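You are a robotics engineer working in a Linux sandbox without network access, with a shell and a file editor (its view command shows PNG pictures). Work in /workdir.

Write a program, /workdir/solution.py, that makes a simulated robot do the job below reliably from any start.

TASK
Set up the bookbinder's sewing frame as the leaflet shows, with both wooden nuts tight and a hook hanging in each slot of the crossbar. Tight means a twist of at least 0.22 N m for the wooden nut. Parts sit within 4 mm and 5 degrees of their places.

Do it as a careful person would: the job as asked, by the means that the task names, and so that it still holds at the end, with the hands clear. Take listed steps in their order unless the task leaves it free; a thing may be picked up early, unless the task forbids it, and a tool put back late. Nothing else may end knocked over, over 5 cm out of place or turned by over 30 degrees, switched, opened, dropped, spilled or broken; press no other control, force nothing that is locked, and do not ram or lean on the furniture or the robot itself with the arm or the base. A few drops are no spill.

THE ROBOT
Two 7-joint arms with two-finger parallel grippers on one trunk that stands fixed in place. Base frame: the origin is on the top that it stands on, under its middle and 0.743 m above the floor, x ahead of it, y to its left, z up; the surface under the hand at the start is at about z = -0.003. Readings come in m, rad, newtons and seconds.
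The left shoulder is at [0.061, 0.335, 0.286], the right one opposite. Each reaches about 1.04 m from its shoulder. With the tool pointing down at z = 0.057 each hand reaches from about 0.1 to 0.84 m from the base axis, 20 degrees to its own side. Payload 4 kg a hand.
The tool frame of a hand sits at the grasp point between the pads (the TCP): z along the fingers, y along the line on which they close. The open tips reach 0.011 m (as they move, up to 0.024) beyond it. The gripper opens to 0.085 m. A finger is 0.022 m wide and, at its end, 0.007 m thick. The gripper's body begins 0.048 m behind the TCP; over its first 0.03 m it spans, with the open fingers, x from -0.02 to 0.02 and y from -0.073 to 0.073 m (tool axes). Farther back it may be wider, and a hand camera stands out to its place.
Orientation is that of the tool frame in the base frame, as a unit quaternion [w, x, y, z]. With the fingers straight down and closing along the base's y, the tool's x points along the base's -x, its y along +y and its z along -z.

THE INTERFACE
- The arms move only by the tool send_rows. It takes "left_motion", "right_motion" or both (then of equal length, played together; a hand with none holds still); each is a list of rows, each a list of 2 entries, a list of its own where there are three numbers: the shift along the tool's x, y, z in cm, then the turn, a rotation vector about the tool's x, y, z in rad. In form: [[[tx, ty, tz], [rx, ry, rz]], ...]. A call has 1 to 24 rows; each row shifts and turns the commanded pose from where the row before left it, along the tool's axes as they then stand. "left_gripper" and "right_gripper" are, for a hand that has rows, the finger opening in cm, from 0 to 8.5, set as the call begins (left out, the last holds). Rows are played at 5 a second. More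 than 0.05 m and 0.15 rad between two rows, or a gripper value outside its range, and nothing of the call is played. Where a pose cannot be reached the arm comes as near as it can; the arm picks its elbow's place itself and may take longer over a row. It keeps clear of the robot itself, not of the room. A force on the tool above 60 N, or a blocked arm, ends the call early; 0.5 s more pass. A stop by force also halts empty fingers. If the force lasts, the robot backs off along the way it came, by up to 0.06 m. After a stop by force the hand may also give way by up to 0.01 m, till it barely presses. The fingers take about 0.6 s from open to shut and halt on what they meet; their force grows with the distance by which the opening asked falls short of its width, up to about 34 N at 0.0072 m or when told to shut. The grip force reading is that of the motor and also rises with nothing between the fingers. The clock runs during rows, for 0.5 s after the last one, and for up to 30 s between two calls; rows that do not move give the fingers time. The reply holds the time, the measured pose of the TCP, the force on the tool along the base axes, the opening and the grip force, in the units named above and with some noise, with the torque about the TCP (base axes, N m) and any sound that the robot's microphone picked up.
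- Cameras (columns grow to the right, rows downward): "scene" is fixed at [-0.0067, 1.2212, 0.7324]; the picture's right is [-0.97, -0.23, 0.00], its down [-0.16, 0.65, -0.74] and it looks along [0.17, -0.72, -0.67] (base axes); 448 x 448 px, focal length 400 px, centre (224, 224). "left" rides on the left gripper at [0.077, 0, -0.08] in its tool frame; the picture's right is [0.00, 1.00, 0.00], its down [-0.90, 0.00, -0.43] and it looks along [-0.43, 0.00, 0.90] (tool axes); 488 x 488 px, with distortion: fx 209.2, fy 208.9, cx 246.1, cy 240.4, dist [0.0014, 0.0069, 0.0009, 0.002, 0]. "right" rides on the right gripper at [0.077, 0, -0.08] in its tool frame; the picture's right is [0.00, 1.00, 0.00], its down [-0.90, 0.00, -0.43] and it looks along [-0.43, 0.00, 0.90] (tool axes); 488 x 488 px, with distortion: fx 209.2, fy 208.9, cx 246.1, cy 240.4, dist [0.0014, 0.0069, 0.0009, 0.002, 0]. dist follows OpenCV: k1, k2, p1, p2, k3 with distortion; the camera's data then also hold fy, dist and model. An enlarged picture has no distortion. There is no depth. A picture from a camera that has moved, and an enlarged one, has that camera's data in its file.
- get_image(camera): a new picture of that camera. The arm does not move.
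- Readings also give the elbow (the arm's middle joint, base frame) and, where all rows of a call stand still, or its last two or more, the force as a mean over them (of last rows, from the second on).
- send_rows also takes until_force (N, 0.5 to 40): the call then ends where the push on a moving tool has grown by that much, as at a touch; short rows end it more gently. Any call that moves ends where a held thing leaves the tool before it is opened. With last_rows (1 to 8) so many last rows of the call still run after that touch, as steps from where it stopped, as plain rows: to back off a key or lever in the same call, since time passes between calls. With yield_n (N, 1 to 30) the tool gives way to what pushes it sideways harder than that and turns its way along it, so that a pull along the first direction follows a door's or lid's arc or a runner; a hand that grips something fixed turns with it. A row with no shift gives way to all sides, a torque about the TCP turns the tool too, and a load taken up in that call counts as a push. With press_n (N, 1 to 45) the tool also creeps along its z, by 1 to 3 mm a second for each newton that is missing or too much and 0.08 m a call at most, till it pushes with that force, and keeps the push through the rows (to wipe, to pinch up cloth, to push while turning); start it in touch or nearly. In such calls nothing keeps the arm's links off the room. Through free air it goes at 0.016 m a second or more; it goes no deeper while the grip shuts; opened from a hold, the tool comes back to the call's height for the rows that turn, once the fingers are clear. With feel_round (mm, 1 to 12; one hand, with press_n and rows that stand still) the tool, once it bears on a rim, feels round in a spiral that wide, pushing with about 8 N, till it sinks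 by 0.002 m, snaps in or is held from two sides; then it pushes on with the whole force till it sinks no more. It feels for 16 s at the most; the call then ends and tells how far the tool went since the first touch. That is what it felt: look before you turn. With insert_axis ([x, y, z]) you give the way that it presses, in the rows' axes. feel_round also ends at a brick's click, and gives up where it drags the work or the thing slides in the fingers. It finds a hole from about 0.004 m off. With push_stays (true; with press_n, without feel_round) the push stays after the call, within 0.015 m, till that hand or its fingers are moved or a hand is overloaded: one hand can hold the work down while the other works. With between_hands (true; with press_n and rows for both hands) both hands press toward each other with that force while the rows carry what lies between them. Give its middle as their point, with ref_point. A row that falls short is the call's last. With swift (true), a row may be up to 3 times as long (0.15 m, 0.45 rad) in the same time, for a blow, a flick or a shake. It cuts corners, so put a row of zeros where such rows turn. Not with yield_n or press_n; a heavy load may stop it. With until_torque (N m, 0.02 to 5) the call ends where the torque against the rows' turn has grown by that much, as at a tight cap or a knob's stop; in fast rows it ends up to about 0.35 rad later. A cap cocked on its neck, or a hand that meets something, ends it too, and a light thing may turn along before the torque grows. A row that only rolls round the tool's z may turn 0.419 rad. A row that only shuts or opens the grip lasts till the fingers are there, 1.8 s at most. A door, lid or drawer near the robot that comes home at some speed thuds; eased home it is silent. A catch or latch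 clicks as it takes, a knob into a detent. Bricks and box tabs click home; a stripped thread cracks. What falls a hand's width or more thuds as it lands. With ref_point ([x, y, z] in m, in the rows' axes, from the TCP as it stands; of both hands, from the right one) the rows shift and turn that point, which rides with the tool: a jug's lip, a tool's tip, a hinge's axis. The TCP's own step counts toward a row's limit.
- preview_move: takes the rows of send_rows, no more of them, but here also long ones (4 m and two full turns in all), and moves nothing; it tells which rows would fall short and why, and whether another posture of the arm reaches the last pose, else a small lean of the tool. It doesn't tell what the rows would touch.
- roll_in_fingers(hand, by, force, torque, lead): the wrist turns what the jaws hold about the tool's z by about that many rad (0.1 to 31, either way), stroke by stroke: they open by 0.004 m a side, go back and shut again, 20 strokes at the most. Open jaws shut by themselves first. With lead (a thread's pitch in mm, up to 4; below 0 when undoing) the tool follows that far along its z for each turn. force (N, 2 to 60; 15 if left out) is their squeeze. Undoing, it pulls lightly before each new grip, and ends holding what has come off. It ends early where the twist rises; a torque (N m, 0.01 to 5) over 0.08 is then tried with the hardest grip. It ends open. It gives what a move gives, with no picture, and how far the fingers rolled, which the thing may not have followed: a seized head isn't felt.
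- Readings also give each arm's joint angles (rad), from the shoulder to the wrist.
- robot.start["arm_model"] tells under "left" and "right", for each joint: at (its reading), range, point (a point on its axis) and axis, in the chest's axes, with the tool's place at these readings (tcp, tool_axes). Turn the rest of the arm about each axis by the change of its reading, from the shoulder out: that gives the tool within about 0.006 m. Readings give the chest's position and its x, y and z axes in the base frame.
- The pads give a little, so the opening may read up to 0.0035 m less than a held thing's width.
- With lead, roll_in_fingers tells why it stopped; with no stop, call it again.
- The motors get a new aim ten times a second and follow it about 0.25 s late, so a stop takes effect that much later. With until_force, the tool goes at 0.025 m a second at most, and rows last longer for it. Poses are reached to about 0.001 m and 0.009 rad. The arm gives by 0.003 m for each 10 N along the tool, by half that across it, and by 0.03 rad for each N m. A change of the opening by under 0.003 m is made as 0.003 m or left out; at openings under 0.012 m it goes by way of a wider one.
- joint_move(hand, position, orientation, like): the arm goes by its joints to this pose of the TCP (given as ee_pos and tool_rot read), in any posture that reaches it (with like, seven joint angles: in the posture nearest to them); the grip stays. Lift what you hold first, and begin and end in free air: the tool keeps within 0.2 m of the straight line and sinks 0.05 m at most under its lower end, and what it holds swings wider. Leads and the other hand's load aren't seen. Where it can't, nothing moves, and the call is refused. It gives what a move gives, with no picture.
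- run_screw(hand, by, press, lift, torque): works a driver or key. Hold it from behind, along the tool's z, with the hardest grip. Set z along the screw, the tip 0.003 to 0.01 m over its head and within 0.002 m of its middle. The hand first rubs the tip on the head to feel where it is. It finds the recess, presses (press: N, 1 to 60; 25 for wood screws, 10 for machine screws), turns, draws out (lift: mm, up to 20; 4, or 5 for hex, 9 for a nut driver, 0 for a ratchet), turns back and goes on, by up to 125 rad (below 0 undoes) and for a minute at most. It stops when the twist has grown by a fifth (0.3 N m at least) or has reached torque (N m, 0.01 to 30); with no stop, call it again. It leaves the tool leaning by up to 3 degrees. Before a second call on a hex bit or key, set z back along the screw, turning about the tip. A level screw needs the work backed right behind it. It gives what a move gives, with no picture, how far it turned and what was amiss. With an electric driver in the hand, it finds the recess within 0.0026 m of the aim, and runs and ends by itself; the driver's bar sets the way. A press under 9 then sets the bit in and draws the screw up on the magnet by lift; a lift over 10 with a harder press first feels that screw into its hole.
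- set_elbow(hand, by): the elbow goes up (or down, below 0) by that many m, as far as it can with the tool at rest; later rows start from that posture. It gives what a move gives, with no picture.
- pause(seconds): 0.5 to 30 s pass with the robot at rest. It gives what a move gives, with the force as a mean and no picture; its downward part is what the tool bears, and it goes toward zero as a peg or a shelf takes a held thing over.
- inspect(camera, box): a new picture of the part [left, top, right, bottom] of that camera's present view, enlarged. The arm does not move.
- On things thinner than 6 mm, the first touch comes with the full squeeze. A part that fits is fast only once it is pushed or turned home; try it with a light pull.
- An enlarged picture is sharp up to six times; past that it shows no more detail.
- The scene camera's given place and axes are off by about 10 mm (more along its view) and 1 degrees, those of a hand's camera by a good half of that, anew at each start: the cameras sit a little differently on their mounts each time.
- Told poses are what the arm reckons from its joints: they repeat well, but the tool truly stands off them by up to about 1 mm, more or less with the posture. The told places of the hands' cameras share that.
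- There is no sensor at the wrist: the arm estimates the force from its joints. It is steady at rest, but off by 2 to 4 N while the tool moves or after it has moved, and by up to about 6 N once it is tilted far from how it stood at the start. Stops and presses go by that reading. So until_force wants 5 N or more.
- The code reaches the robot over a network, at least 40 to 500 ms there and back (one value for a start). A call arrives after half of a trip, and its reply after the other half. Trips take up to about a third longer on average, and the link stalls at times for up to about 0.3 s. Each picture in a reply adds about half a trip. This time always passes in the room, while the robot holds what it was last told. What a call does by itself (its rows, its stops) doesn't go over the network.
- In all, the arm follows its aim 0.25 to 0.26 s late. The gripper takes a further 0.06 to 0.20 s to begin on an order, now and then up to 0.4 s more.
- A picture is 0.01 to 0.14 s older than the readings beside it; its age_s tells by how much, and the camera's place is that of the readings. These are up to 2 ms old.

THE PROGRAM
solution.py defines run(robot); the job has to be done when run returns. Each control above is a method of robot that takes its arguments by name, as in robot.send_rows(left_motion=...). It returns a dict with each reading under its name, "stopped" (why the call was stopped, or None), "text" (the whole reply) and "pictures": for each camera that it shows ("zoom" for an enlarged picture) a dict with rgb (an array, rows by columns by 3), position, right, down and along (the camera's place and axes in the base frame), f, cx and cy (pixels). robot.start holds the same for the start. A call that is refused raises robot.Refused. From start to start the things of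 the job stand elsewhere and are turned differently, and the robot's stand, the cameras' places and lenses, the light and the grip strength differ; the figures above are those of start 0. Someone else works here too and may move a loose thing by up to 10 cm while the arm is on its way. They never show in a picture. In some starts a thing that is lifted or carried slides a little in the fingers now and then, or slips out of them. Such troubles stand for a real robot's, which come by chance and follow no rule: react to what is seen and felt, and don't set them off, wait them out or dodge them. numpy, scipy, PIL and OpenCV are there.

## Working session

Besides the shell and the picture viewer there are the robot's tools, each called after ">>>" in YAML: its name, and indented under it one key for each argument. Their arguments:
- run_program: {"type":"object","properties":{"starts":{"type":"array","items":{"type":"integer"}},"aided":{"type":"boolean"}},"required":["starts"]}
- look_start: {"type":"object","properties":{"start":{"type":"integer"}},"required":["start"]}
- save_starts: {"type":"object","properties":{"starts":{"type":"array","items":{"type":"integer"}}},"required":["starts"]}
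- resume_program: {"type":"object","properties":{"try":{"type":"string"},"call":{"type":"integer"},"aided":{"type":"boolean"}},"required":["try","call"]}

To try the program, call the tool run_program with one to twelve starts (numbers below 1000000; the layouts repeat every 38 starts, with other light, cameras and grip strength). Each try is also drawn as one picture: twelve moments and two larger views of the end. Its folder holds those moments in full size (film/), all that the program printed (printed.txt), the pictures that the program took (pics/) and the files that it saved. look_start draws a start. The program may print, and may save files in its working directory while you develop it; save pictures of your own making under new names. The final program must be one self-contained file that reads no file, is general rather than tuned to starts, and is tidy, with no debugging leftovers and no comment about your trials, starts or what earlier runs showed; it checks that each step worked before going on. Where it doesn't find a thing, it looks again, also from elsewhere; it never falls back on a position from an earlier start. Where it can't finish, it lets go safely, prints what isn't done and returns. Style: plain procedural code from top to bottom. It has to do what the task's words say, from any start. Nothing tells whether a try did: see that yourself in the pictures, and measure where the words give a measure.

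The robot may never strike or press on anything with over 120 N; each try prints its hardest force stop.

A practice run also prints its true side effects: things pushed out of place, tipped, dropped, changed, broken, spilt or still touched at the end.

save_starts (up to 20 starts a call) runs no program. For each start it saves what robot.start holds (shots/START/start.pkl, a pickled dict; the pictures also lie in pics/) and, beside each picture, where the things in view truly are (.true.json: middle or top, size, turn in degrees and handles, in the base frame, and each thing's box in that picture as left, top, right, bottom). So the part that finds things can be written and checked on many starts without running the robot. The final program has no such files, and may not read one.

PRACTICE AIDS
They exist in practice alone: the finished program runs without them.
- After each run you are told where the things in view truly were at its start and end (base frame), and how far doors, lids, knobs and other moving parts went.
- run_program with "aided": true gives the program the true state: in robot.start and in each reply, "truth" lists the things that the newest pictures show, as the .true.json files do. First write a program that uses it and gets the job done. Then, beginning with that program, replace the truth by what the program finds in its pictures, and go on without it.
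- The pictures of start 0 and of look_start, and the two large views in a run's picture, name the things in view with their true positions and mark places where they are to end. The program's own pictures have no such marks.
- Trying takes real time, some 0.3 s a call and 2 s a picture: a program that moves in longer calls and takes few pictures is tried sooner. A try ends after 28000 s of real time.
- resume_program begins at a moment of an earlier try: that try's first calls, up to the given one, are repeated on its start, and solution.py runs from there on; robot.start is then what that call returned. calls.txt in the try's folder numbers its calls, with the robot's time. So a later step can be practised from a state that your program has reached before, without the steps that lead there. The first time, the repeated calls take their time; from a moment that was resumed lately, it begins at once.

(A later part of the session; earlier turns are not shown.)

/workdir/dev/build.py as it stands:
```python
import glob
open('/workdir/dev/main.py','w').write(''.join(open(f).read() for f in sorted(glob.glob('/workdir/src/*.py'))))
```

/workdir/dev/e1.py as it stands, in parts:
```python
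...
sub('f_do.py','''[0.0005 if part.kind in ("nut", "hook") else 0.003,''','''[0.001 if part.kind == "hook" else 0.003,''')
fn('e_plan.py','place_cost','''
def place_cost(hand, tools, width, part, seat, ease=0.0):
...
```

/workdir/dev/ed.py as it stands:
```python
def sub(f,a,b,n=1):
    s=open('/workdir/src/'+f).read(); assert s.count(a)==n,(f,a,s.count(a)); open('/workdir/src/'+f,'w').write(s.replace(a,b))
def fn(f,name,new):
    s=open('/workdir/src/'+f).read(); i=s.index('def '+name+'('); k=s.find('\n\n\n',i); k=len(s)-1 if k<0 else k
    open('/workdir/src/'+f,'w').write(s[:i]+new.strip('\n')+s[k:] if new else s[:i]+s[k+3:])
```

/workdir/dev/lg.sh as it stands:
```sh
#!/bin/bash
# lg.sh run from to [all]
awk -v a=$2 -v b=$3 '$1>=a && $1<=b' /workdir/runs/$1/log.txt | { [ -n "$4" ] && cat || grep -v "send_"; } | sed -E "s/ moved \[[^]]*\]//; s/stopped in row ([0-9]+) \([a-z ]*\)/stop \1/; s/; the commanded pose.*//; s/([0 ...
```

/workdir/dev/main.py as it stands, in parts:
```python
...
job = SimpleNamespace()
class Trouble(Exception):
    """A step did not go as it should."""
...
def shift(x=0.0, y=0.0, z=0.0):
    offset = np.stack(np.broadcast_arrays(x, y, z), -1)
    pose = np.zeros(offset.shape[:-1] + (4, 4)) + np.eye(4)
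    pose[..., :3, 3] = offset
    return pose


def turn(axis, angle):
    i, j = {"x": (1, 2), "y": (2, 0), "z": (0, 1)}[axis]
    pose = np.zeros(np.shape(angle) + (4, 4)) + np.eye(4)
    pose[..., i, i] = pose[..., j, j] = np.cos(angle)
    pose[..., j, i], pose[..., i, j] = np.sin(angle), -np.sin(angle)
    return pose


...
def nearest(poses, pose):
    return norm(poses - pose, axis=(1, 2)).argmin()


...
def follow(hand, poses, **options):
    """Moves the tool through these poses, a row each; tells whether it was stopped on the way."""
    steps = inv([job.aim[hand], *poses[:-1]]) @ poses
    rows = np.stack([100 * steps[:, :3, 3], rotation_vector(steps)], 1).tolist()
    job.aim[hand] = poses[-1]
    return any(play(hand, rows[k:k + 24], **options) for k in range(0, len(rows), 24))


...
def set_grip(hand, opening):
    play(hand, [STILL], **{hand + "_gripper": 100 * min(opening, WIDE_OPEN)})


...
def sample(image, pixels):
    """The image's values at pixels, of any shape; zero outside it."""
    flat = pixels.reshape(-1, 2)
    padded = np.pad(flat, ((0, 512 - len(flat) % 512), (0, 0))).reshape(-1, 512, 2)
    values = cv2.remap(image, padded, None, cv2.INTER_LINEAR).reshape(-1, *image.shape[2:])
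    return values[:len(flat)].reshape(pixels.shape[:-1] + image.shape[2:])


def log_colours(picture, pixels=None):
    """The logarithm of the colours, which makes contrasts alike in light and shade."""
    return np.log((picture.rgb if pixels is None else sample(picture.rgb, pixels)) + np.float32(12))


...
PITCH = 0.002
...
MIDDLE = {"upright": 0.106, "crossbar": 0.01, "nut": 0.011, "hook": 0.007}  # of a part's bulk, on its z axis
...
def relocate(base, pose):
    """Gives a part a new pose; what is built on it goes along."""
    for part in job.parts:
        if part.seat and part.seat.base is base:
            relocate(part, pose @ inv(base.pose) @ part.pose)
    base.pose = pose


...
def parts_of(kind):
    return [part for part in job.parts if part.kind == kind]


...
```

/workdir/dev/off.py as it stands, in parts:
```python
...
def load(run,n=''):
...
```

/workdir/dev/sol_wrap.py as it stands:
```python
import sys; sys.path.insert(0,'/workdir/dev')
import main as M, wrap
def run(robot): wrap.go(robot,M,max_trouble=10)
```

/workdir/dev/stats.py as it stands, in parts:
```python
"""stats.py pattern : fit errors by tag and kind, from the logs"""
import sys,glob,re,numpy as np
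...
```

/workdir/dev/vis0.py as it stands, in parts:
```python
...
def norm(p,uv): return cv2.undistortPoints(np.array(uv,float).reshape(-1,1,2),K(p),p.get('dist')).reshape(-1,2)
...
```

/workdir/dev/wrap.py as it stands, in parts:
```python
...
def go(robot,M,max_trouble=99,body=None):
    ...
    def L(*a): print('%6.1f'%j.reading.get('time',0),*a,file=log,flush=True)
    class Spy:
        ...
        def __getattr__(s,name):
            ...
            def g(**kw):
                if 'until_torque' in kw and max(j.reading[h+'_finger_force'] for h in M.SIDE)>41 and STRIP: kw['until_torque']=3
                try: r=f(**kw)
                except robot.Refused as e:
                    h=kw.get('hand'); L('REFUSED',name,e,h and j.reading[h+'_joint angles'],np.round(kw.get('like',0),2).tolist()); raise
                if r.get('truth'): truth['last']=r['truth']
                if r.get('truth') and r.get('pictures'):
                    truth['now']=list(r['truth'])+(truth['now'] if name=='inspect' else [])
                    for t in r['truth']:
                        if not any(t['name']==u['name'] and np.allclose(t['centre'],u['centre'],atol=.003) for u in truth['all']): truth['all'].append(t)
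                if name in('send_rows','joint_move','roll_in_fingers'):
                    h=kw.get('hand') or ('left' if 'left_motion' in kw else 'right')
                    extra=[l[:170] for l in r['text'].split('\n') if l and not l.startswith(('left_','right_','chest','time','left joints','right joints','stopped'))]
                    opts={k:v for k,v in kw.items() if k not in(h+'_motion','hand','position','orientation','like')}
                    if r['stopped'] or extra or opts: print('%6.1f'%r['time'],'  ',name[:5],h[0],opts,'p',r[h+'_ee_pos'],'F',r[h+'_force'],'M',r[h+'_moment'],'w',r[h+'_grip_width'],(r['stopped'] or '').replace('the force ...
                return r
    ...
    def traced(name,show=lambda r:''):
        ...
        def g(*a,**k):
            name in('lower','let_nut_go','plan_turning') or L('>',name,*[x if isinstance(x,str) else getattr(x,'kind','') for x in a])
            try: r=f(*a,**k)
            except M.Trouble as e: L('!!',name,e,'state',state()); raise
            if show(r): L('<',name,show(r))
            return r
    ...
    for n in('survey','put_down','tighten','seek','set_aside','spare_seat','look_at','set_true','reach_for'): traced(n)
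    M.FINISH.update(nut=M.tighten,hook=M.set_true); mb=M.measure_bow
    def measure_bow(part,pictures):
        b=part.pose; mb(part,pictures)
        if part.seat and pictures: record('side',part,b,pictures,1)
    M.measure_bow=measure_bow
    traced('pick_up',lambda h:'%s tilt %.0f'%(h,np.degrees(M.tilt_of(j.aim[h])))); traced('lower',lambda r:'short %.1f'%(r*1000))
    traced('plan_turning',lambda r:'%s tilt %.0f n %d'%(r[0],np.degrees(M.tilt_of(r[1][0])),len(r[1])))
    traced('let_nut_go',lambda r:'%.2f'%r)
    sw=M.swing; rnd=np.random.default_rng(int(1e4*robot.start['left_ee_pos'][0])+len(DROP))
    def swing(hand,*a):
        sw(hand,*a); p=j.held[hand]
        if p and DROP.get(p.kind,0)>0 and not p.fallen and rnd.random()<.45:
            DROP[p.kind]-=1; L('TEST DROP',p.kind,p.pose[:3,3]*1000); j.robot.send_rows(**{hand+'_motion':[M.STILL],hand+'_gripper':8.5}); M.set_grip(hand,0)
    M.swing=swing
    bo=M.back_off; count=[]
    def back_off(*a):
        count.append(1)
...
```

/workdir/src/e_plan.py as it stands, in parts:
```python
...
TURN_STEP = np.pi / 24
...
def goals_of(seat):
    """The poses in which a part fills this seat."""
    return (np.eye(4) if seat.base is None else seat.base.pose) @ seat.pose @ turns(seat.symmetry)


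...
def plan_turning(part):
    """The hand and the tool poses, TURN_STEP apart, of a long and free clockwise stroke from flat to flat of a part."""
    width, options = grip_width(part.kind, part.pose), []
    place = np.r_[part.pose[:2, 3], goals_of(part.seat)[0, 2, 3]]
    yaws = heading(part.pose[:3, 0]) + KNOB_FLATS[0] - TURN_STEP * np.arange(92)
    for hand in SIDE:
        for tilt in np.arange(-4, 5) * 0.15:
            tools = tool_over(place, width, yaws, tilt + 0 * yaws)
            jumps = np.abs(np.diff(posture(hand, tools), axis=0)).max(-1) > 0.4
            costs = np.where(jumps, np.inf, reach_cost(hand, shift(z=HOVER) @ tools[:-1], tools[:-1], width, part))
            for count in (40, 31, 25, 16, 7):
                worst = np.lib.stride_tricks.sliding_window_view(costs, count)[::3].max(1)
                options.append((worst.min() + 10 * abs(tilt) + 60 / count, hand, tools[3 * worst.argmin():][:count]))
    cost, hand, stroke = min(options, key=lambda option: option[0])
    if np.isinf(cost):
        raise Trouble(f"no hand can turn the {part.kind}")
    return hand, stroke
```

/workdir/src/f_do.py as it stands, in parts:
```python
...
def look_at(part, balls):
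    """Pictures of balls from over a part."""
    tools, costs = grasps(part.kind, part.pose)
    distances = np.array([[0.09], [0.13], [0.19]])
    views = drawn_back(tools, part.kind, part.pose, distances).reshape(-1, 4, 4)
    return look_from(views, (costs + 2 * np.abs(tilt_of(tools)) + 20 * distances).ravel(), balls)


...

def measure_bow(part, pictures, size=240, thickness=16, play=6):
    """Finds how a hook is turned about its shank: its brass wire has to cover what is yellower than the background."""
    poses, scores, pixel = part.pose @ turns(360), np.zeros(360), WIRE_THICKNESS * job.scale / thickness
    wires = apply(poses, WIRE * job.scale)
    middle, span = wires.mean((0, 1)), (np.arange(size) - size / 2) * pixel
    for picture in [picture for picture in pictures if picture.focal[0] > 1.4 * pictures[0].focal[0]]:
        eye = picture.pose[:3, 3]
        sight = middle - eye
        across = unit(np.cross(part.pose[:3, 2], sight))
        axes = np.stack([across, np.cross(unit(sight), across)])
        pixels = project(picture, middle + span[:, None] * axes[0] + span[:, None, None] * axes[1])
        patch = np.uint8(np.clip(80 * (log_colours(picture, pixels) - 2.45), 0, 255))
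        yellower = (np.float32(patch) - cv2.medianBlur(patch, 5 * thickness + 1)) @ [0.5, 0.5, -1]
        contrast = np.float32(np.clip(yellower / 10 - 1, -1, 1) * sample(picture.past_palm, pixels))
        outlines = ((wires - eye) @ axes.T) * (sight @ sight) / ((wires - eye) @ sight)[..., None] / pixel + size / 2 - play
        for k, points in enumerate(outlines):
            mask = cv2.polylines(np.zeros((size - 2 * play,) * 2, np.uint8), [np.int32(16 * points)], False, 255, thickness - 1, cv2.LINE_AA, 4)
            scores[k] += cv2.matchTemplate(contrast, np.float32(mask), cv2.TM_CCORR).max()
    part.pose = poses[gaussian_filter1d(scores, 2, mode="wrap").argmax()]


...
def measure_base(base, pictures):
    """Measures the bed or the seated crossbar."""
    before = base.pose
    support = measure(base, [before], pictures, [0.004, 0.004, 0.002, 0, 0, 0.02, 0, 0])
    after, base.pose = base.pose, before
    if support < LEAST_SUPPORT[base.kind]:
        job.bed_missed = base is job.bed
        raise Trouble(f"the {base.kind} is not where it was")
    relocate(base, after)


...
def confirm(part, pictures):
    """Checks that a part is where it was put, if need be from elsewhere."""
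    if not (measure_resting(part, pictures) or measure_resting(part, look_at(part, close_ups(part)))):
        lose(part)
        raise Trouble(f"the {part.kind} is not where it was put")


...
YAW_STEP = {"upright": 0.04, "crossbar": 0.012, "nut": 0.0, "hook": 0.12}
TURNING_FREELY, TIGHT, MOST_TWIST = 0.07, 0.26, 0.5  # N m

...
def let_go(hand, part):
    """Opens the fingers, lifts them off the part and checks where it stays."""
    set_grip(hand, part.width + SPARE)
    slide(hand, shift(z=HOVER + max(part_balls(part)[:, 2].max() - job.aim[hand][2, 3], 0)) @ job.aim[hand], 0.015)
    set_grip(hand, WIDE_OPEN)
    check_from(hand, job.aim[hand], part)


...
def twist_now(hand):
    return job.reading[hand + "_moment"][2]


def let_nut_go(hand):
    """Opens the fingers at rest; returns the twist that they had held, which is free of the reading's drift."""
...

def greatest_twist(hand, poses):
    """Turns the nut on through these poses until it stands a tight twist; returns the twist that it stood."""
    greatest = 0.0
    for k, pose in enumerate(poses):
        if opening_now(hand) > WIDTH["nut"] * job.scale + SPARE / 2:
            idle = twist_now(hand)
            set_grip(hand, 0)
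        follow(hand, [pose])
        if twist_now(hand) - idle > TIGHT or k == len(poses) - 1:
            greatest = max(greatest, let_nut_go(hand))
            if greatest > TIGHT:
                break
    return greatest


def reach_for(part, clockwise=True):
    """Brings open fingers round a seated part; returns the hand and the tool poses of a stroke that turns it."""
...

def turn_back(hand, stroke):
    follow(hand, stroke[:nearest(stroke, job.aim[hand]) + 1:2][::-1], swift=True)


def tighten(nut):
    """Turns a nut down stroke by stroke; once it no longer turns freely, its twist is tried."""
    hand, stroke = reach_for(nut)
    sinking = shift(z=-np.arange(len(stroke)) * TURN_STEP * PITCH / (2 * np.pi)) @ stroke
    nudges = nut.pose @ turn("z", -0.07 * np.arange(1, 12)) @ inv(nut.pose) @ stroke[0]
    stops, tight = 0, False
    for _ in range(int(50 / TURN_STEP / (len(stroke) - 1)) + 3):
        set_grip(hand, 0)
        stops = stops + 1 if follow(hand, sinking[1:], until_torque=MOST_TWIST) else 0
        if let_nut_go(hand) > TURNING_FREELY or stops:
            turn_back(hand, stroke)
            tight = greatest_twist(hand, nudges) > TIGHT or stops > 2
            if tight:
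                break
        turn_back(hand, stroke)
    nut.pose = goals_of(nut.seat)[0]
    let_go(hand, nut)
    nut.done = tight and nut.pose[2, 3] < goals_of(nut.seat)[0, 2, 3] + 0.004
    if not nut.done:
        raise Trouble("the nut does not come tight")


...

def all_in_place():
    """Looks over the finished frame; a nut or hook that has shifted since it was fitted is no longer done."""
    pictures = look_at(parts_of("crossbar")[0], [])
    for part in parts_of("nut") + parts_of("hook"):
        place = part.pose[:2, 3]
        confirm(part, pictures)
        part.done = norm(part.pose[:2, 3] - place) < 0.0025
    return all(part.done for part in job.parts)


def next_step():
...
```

View /tmp/a.png

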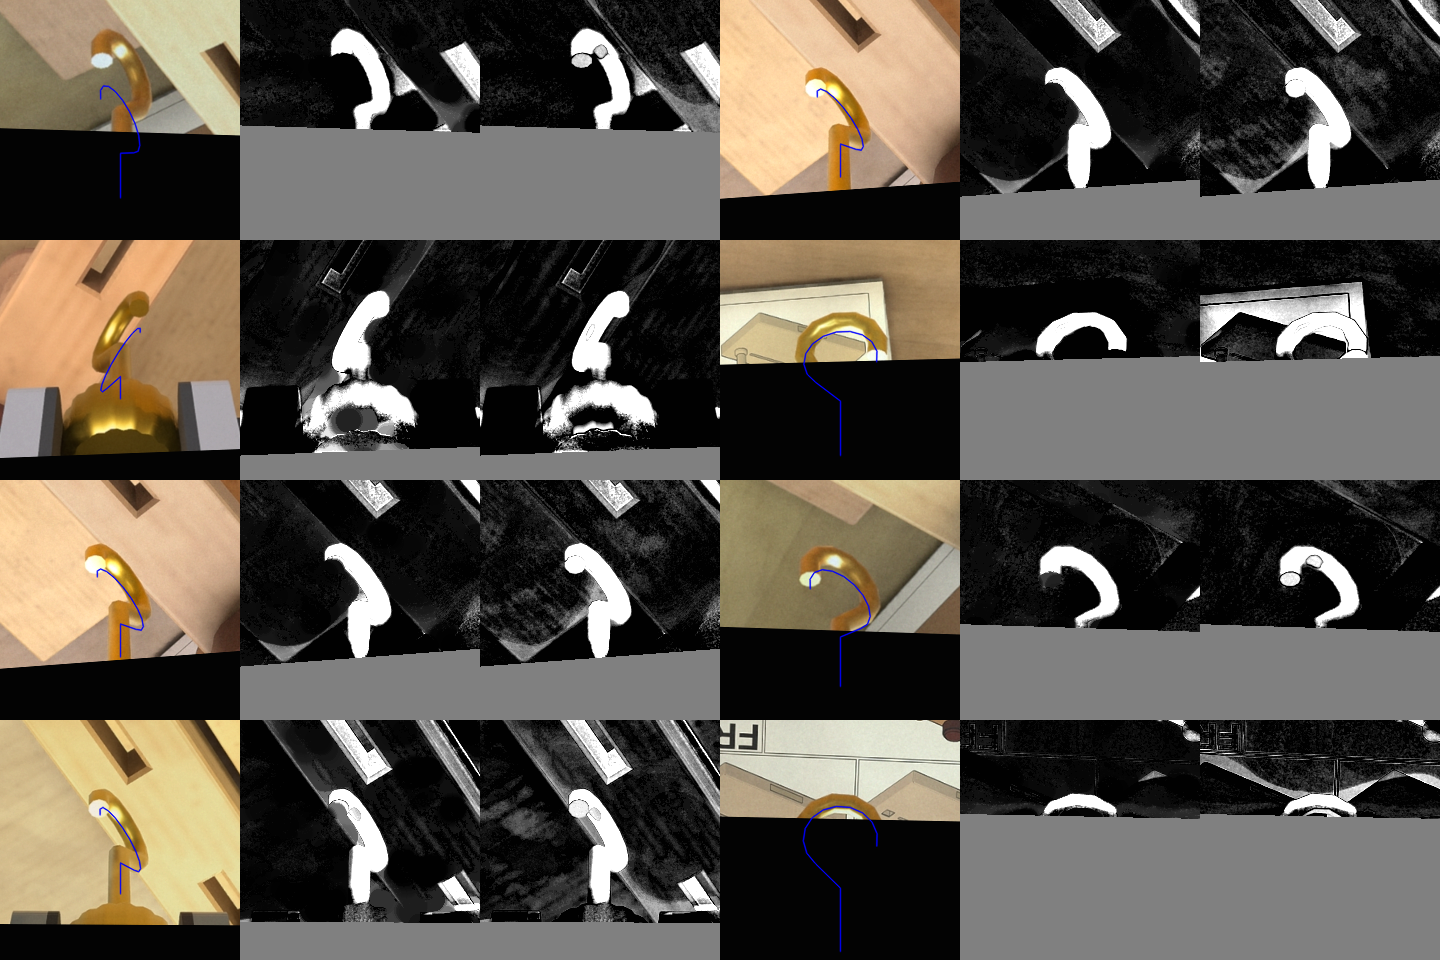

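```bash
cd /workdir/dev; ./lg.sh 032_start144 915 1000; ./lg.sh 031_start130 1280 1345; cat > t7.py <<'E'
import pickle,cv2,numpy as np,sys
from scipy.ndimage import gaussian_filter1d
cv2.setNumThreads(1)
C=pickle.load(open('/workdir/runs/bowcache.pkl','rb'))
disk=lambda n:cv2.getStructuringElement(cv2.MORPH_ELLIPSE,(n,n))
def variants(patch):
    d=np.float32(patch)-cv2.medianBlur(patch,81); y=np.float32(d@[.5,.5,-1]); g=d[...,1]
    near=cv2.dilate(cv2.blur(y,(5,5)),disk(25)); white=np.float32(patch[...,1]); th=np.float32(cv2.morphologyEx(patch[...,1],cv2.MORPH_TOPHAT,disk(25)))
    return dict(white=np.maximum(y,np.minimum(1.5*g,white-225)),white2=np.maximum(y,2*np.minimum(g,white-230)),wt=np.maximum(y,2*np.minimum(np.minimum(g,th),white-228)),wsum=y+np.maximum(0,2*np.minimum(np.minimum(g,th),white-228)))
P=10
def ev(c):
    S={}
    for patch,free,outl in c[3]:
        V={k:np.float32(np.clip(v/10-1,-1,1)*free) for k,v in variants(patch).items()}; n=240-2*P
        masks=np.stack([cv2.polylines(np.zeros((n,n),np.uint8),[p-16*(P-6)],False,255,15,cv2.LINE_AA,4) for p in outl]); use=masks.any(0); masks=np.float32(masks[:,use])/255
        for k,v in V.items():
            W=np.lib.stride_tricks.sliding_window_view(v,(n,n))[:,:,use].reshape((2*P+1)**2,-1); X=(masks@W.T).reshape(360,2*P+1,-1)
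            for py,px in ((4,4),(6,6),(10,6),(10,10)): S[k+str((py,px))]=S.get(k+str((py,px)),0)+X[:,P-py:P+py+1,P-px:P+px+1].max((1,2))
    return {k:gaussian_filter1d(s,2,mode='wrap') for k,s in S.items()}
from multiprocessing import Pool
C=[c for c in C if c[3] and (c[0],c[2]) not in(('032_144',943.2),('031_130',1306.9))]; R=Pool(2).map(ev,C); a=(np.arange(360)+180)%360-180
for tag,f in (('held',''),('side','')):
  for k in R[0]:
    I=[i for i,c in enumerate(C) if c[1]==tag and c[0].startswith(f)]; e=np.array([a[R[i][k].argmax()] for i in I]); m=np.array([1-R[i][k][abs(a)>30].max()/R[i][k][abs(a)<=30].max() for i in I])
    print(tag,f,'%-15s'%k,len(e),'rms %.2f'%np.sqrt((e[abs(e)<20]**2).mean()),np.sort(abs(e))[-8:],'margin',np.sort(m)[[0,1,2,4,8,len(m)//2]].round(2))
E
time python t7.py
```

```text
 925.5 held hook sup 0.72 at [485. 319. 267.] err [0.5 1.9 2.8] yaw -0.0 tilt 0.2/0
 925.5 base crossbar sup 0.83 at [485. 320. 175.] err [ 0.6 1.3 -0.7] yaw 0.2 tilt 0.0/0
 925.5 REFUSED joint_move it found no way there; nothing [-0.34, 0.17, 0.0, 1.76, -0.44, 1.35, -1.19]
 943.2 held hook sup 0.72 at [485. 315. 264.] err [ 0.1 -5.7 0.8] yaw -44.7 tilt 9.3/0
 943.2 base crossbar sup 0.90 at [484. 318. 175.] err [ 0.5 -1.1 -1.5] yaw 0.2 tilt 0.0/0
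 957.2 held hook sup 0.88 at [480. 321. 265.] err [ 0.4 -0.6 0. ] yaw 0.3 tilt 8.4/10
 957.2 base crossbar sup 0.85 at [484. 319. 176.] err [ 0.2 0.3 -0.2] yaw 0.2 tilt 0.0/0
 970.5 held hook sup 0.86 at [484. 320. 266.] err [-0.1 0.3 0.2] yaw -0.8 tilt 1.4/1
 970.5 base crossbar sup 0.88 at [484. 319. 175.] err [-0.5 0.4 -0.7] yaw 0.2 tilt 0.0/0
 984.1 < lower short -0.3
 995.0 base crossbar sup 0.85 at [485. 318. 175.] err [ 0.5 -1.2 -1.3] yaw 0.2 tilt 0.0/0
 995.0 rest hook sup 0.94 at [484. 319. 166.] err [-0.1 -0.5 -1.2] yaw -1.8 tilt 0.0/0
 995.0 > set_true hook
1280.8 rest hook sup 0.91 at [180. 168. 44.] err [-0.5 -0.2 -2.4] yaw 0.0 tilt 0.0/0
1285.0 < pick_up left tilt 9
1285.0 > put_down left hook
1306.9 held hook sup 0.70 at [575. 377. 263.] err [0.7 2.8 2. ] yaw -132.2 tilt 5.2/0
1306.9 base crossbar sup 0.68 at [536. 332. 172.] err [ 0.3 -0.4 -1.4] yaw 0.8 tilt 0.0/0
1318.3 held hook sup 0.87 at [573. 374. 258.] err [ 0. 0.2 -1.9] yaw -1.4 tilt 5.6/5
1318.3 base crossbar sup 0.86 at [536. 331. 172.] err [ 0.1 -0.7 -1.4] yaw 0.8 tilt 0.0/0
1339.0 held hook sup 0.84 at [575. 375. 261.] err [-0.3 0.2 -2.2] yaw -1.4 tilt 0.9/0
1339.0 base crossbar sup 0.79 at [536. 331. 172.] err [-0.2 -0.5 -1.3] yaw 0.7 tilt 0.0/0
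held  white(4, 4)     164 rms 1.74 [  3   4   5   6   6   7  12 176] margin [-0.05  0.02  0.03  0.08  0.1   0.21]
held  white(6, 6)     164 rms 1.44 [  2   3   3   5   6   6   8 176] margin [-0.05  0.03  0.03  0.09  0.12  0.21]
held  white(10, 6)    164 rms 1.17 [  2   2   2   3   4   4   5 177] margin [-0.04  0.03  0.04  0.11  0.12  0.21]
held  white(10, 10)   164 rms 1.17 [  2   2   2   3   4   4   5 177] margin [-0.04  0.03  0.04  0.11  0.12  0.21]
held  white2(4, 4)    164 rms 1.78 [  3   4   6   6   6   7  12 176] margin [-0.06  0.    0.01  0.06  0.11  0.21]
held  white2(6, 6)    164 rms 1.45 [  3   3   3   5   6   6   8 177] margin [-0.06  0.02  0.04  0.06  0.12  0.21]
held  white2(10, 6)   164 rms 1.22 [  2   2   3   3   4   4   6 177] margin [-0.06  0.02  0.04  0.1   0.12  0.21]
held  white2(10, 10)  164 rms 1.22 [  2   2   3   3   4   4   6 177] margin [-0.06  0.02  0.04  0.1   0.12  0.21]
held  wt(4, 4)        164 rms 1.69 [  3   4   5   5   6   7  11 176] margin [-0.08  0.01  0.01  0.07  0.1   0.21]
held  wt(6, 6)        164 rms 1.46 [  2   3   3   5   5   6   9 176] margin [-0.08  0.02  0.03  0.1   0.12  0.21]
held  wt(10, 6)       164 rms 1.18 [  2   2   2   3   4   4   5 177] margin [-0.07  0.02  0.03  0.1   0.12  0.2 ]
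held  wt(10, 10)      164 rms 1.18 [  2   2   2   3   4   4   5 177] margin [-0.07  0.02  0.03  0.1   0.12  0.2 ]
held  wsum(4, 4)      164 rms 2.11 [  4   4   9  10  10  14 163 175] margin [-0.16 -0.01  0.01  0.03  0.1   0.21]
held  wsum(6, 6)      164 rms 1.88 [  3   4   6   7   8  10  12 175] margin [-0.15  0.    0.01  0.04  0.1   0.21]
held  wsum(10, 6)     164 rms 1.29 [  2   4   4   4   4   5   5 176] margin [-0.12  0.01  0.05  0.08  0.1   0.21]
held  wsum(10, 10)    164 rms 1.29 [  2   4   4   4   4   5   5 176] margin [-0.12  0.01  0.05  0.08  0.1   0.21]
side  white(4, 4)     93 rms 0.92 [2 2 2 2 2 2 3 3] margin [0.02 0.21 0.22 0.24 0.27 0.33]
side  white(6, 6)     93 rms 0.75 [1 1 1 1 2 2 2 2] margin [0.02 0.2  0.24 0.24 0.27 0.33]
side  white(10, 6)    93 rms 0.75 [1 1 1 1 2 2 2 2] margin [0.02 0.18 0.24 0.25 0.27 0.33]
side  white(10, 10)   93 rms 0.75 [1 1 1 1 2 2 2 2] margin [0.02 0.18 0.24 0.25 0.27 0.33]
side  white2(4, 4)    93 rms 0.89 [2 2 2 2 2 2 3 3] margin [0.02 0.2  0.21 0.24 0.27 0.34]
side  white2(6, 6)    93 rms 0.73 [1 1 1 1 2 2 2 2] margin [0.02 0.17 0.24 0.25 0.27 0.34]
side  white2(10, 6)   93 rms 0.73 [1 1 1 1 2 2 2 2] margin [0.02 0.15 0.24 0.25 0.27 0.34]
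side  white2(10, 10)  93 rms 0.73 [1 1 1 1 2 2 2 2] margin [0.02 0.14 0.24 0.25 0.27 0.34]
side  wt(4, 4)        93 rms 0.91 [2 2 2 2 2 2 3 3] margin [0.21 0.23 0.24 0.26 0.28 0.34]
side  wt(6, 6)        93 rms 0.76 [1 1 1 1 2 2 2 2] margin [0.24 0.24 0.25 0.26 0.28 0.34]
side  wt(10, 6)       93 rms 0.76 [1 1 1 1 2 2 2 2] margin [0.24 0.25 0.25 0.26 0.28 0.34]
side  wt(10, 10)      93 rms 0.76 [1 1 1 1 2 2 2 2] margin [0.24 0.25 0.25 0.26 0.28 0.34]
side  wsum(4, 4)      93 rms 0.92 [2 2 2 2 2 2 3 3] margin [0.21 0.23 0.24 0.27 0.28 0.34]
side  wsum(6, 6)      93 rms 0.80 [1 1 2 2 2 2 2 2] margin [0.24 0.24 0.25 0.27 0.28 0.34]
side  wsum(10, 6)     93 rms 0.80 [1 1 2 2 2 2 2 2] margin [0.24 0.25 0.25 0.27 0.28 0.34]
side  wsum(10, 10)    93 rms 0.80 [1 1 2 2 2 2 2 2] margin [0.24 0.25 0.25 0.27 0.28 0.34]
real	1m43.245s
user	3m23.740s
sys	0m0.660s
```

```bash
cd /workdir/dev; cat > t2.py <<'E'
from ed import *
sub('f_do.py','''def measure_bow(part, pictures, size=240, thickness=16, play=6):
    """Finds how a hook is turned about its shank: its brass wire has to cover what is yellower than the background."""''',
'''def brassiness(colours, thickness):
    """From -1 to 1, how much each pixel looks like brass wire: yellower than its background, or a small white glint."""
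    patch = np.uint8(np.clip(80 * (colours - 2.45), 0, 255))
    excess = np.float32(patch) - cv2.medianBlur(patch, 5 * thickness + 1)
    spots = cv2.morphologyEx(patch[..., 1], cv2.MORPH_TOPHAT, cv2.getStructuringElement(cv2.MORPH_ELLIPSE, (thickness + 9,) * 2))
    glint = 2 * np.min([excess[..., 1], spots, patch[..., 1] - 228.0], 0)
    return np.clip(np.maximum(excess @ [0.5, 0.5, -1], glint) / 10 - 1, -1, 1)


def measure_bow(part, pictures, size=240, thickness=16, play=10):
    """Finds how a hook is turned about its shank: its wire has to cover what looks like brass."""''')
sub('f_do.py','''        patch = np.uint8(np.clip(80 * (log_colours(picture, pixels) - 2.45), 0, 255))
        yellower = (np.float32(patch) - cv2.medianBlur(patch, 5 * thickness + 1)) @ [0.5, 0.5, -1]
        contrast = np.float32(np.clip(yellower / 10 - 1, -1, 1) * sample(picture.past_palm, pixels))
''','''        contrast = np.float32(brassiness(log_colours(picture, pixels), thickness) * sample(picture.past_palm, pixels))
''')
sub('e_plan.py','''    place = np.r_[part.pose[:2, 3], goals_of(part.seat)[0, 2, 3]]
''','''    place = np.r_[part.pose[:2, 3], goals_of(part.seat)[0, 2, 3] + 0.3 * MIDDLE[part.kind]]  # the tips sweep over the crossbar
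''')
sub('f_do.py','TURNING_FREELY, TIGHT, MOST_TWIST = 0.07, 0.26, 0.5  # N m','TURNING_FREELY, TIGHT, MOST_TWIST = 0.07, 0.25, 0.5  # N m')
fn('f_do.py','turn_back','')
fn('f_do.py','greatest_twist','''
def turn_back(hand, stroke):
    follow(hand, stroke[:nearest(stroke, job.aim[hand]) + 1:2][::-1], swift=True)


def greatest_twist(hand, nut, stroke):
    """Grips the nut anew and turns it on in small steps, up to a firm twist; returns the twist that it stood."""
    turn_back(hand, stroke)
    idle, twists = twist_now(hand), []
    set_grip(hand, 0)
    for pose in nut.pose @ turn("z", -0.06 * np.arange(1, 14)) @ inv(nut.pose) @ stroke[0]:
        follow(hand, [pose])
        twists.append(twist_now(hand))
        if twists[-1] - idle > MOST_TWIST:
            break
    let_nut_go(hand)
    return max(twists) - max(idle, twist_now(hand))
''')
fn('f_do.py','tighten','''
def tighten(nut):
    """Turns a nut down stroke by stroke, until it stands a tight twist three times running."""
    hand, stroke = reach_for(nut)
    sinking = shift(z=-np.arange(len(stroke)) * TURN_STEP * PITCH / (2 * np.pi)) @ stroke
    for strokes in range(int(50 / TURN_STEP / (len(stroke) - 1)) + 3):
        set_grip(hand, 0)
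        stopped = follow(hand, sinking[1:], until_torque=MOST_TWIST)
        resists = let_nut_go(hand) > TURNING_FREELY or stopped
        tight = resists and all(greatest_twist(hand, nut, stroke) > TIGHT for _ in range(3))
        if tight:
            break
        turn_back(hand, stroke)
    for other in parts_of("nut"):  # running one nut down may work the other loose
        other.done = other.done and strokes < 3
    nut.pose = goals_of(nut.seat)[0]
    let_go(hand, nut)
    nut.done = tight and nut.pose[2, 3] < goals_of(nut.seat)[0, 2, 3] + 0.004
    if not nut.done:
        raise Trouble("the nut does not come tight")
''')
fn('f_do.py','all_in_place','''
def all_in_place():
    """Looks over the finished frame; a hook that has shifted since it was set true is no longer done."""
    pictures = look_at(parts_of("crossbar")[0], [])
    for part in parts_of("nut") + parts_of("hook"):
        place = part.pose[:2, 3]
        confirm(part, pictures)
        part.done = part.kind == "nut" or norm(part.pose[:2, 3] - place) < 0.0025
    return all(part.done for part in job.parts)
''')
s=open('wrap.py').read()
s=s.replace("    traced('let_nut_go',lambda r:'%.2f'%r)\n","    traced('let_nut_go',lambda r:'%.2f'%r); traced('greatest_twist',lambda r:'%.2f'%r)\n").replace("name in('lower','let_nut_go','plan_turning')","name in('lower','let_nut_go','plan_turning','greatest_twist')")
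s=s.replace("                if r.get('truth'): truth['last']=r['truth']\n","""                if r.get('truth'):
                    truth['last']=r['truth']
                    for k,q in enumerate(M.parts_of('nut')):
                        near=[t for n in('wooden nut','frame upright') for t in r['truth'] if q.seat and t['name']==n and np.hypot(*(q.pose[:2,3]-t['centre'][:2]))<.01]
                        if len(near)==2 and truth.get(k)!=near[0]['yaw']: truth[k]=near[0]['yaw']; L('NUT',k,int(near[0]['yaw']),int(near[1]['yaw']),near[0]['centre'][2])
""")
open('wrap.py','w').write(s)
s=open('stats.py').read().replace("r'short (\\S+)'","r'lower short (\\S+)'"); open('stats.py','w').write(s)
E
python t2.py; python build.py; cp sol_wrap.py ../solution.py; ./lg.sh 032_start121 1560 1900 | grep -v "base cross" | cut -c1-130 | head -50
```

```text
1565.1 rest hook sup 0.86 at [237. 297. 197.] err [ 0.4 -0.7 0.4] yaw -0.9 tilt 0.0/0
1586.5 rest hook sup 0.91 at [237. 297. 197.] err [ 0.1 -0.5 -0.5] yaw -0.9 tilt 0.0/0
1586.5 > set_true hook
1598.7 rest hook sup 0.84 at [236. 297. 196.] err [-1. -0.4 -0.6] yaw -0.9 tilt 0.0/0
1598.7 side hook sup 1.00 at [236. 297. 196.] err [-1. -0.4 -0.6] yaw -0.9 tilt 0.0/0
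1598.7 > pick_up hook hook
1621.2 rest hook sup 0.88 at [223. 220. 45.] err [ 0.8 -0.7 1. ] yaw -4.7 tilt 90.5/90
1621.2 !! pick_up no grasp takes the hook to its place state 4
1625.6 > spare_seat hook hook
1625.6 > pick_up hook hook
1660.8 rest hook sup 0.83 at [223. 221. 44.] err [ 0.6 0.2 -0.1] yaw 1.4 tilt 89.3/90
1668.0 rest hook sup 0.91 at [223. 220. 44.] err [ 0.6 -0.5 -0.2] yaw 3.6 tilt 89.2/90
1672.8 < pick_up left tilt -26
1672.8 > put_down left hook
1680.1 held hook sup 0.88 at [264. -91. 64.] err [ 0.6 1.3 -2.1] yaw 1.1 tilt 89.9/91
1689.7 < lower short -1.2
1699.2 rest hook sup 0.71 at [263. -85. 5.] err [ 0.2 -0.6 1. ] yaw 1.5 tilt 86.2/82
1699.2 > pick_up hook hook
1726.4 rest hook sup 0.88 at [264. -84. 5.] err [ 0.5 -0.3 1.2] yaw -0.3 tilt 84.0/82
1733.4 rest hook sup 0.78 at [264. -85. 4.] err [ 0.7 -0.7 0.2] yaw 0.5 tilt 82.0/82
1737.7 < pick_up right tilt 52
1737.7 > put_down right hook
1760.1 held hook sup 0.83 at [305. 299. 303.] err [0.5 1.5 0.9] yaw 2.0 tilt 3.5/2
1773.1 < lower short 0.8
1782.8 rest hook sup 0.92 at [303. 296. 198.] err [ 0.4 -0.5 0.6] yaw 2.3 tilt 0.0/0
1782.8 > set_true hook
1792.9 rest hook sup 0.73 at [304. 297. 197.] err [ 0.7 -0.1 -0.2] yaw 2.3 tilt 0.0/0
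1792.9 side hook sup 1.00 at [304. 297. 197.] err [ 0.7 -0.1 -0.2] yaw 0.3 tilt 0.0/0
1792.9 > reach_for hook
1792.9 < plan_turning left tilt -0 n 40
1819.8 rest hook sup 0.90 at [303. 297. 197.] err [ 0.3 0.3 -0.5] yaw 0.1 tilt 0.0/0
1846.0 rest hook sup 0.88 at [305. 297. 197.] err [0.8 0.4 0. ] yaw 0.1 tilt 0.0/0
1846.0 > set_true hook
1853.2 rest hook sup 0.77 at [303. 296. 196.] err [-1.2 -1. -0.9] yaw 0.1 tilt 0.0/0
1853.2 side hook sup 1.00 at [303. 296. 196.] err [-1.2 -1. -0.9] yaw -0.9 tilt 0.0/0
1853.2 > reach_for hook
1853.2 < plan_turning left tilt -0 n 40
1868.0 rest hook sup 0.93 at [304. 297. 197.] err [ 0.3 -0.3 0.5] yaw -0.8 tilt 0.0/0
1888.1 rest hook sup 0.92 at [304. 297. 197.] err [ 0.5 0.1 -0.1] yaw 0.1 tilt 0.0/0
1888.1 > set_true hook
```

```bash
cd /workdir/dev; cat > hx.py <<'E'
import glob,re,numpy as np,pickle,sys
np.set_printoptions(precision=1,suppress=True,linewidth=200,legacy='1.25')
E=[]
for f in sorted(glob.glob('/workdir/runs/'+sys.argv[1]+'/log.txt')):
    T=pickle.load(open(f.replace('log.txt','survey.pkl'),'rb'))['truth']; a=np.radians([t for t in T if t['name']=='sewing frame bed'][0]['yaw']); R=np.array([[np.cos(a),np.sin(a),0],[-np.sin(a),np.cos(a),0],[0,0,1]]); last=None
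    for l in open(f):
        m=re.search(r'(\S+) (rest|base) (\w+) sup (\S+) .* err \[([^]]*)\]',l)
        if m:
            e=R@np.array(m[5].split(),float)
            if m[3]=='hook' and last and last[0]==m[1] and last[1]=='base': E.append((f.split('/')[3],m[1],e-last[2],e,last[2],m[4],last[3]))
            last=(m[1],m[2],e,m[4])
D=np.array([e[2] for e in E]); print(len(D),D.mean(0),D.std(0),np.array([e[3] for e in E]).std(0),np.array([e[4] for e in E]).std(0))
for e in sorted(E,key=lambda e:-abs(e[2][0]))[:10]: print(*e)
E
python hx.py '03[012]*'
```

```text
139 [0.  0.  0.2] [0.9 0.7 1. ] [0.5 0.5 0.8] [0.8 0.7 1.1]
032_start121 1846.0 [ 2.8 -0.1  0.6] [0.8 0.4 0. ] [-2.   0.5 -0.6] 0.88 0.71
030_start3 1353.4 [ 2.7 -0.1 -1. ] [ 0.4  0.3 -0.2] [-2.3  0.4  0.8] 0.99 0.75
030_start5 2296.7 [2.4 6.  6.2] [ 0.3 -0.4  0.2] [-2.1 -6.4 -6. ] 0.90 0.78
031_start120 1444.6 [-2.1  0.2 -1.4] [-0.5 -0.1 -1. ] [ 1.6 -0.3  0.4] 0.85 0.73
030_start0 1469.1 [-2.1 -0.2 -2.6] [-0.3  0.1 -0.3] [1.8 0.3 2.3] 0.80 0.76
030_start0 1298.5 [-1.7  0.1 -0.2] [-0.2 -0.  -0.1] [ 1.5 -0.1  0.1] 0.93 0.86
032_start136 1440.6 [ 1.7  0.2 -0.1] [ 0.2  0.2 -0.6] [-1.5  0.1 -0.5] 0.85 0.78
031_start128 1018.4 [ 1.7 -0.4  0.1] [ 0.6 -0.9  1.2] [-1.  -0.5  1.1] 0.91 0.80
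031_start128 981.2 [ 1.7 -0.6  0.1] [ 0.5 -0.6  0.7] [-1.1 -0.   0.6] 0.94 0.78
031_start122 1582.9 [ 1.5 -1.1  1.3] [ 0.1 -0.5  0. ] [-1.4  0.6 -1.3] 0.89 0.72
```

```bash
cd /workdir/dev; cat > t2.py <<'E'
from ed import *
sub('f_do.py','''    relocate(base, after)
''','''    along = (inv(before) @ after)[0, 3]
    if base.kind == "crossbar" and abs(along) < 0.003:  # the ends of its slots are vague, so the looks are averaged
        after = after @ shift(-0.6 * along)
    relocate(base, after)
''')
E
python t2.py; python build.py
```

```text
(no output)
```

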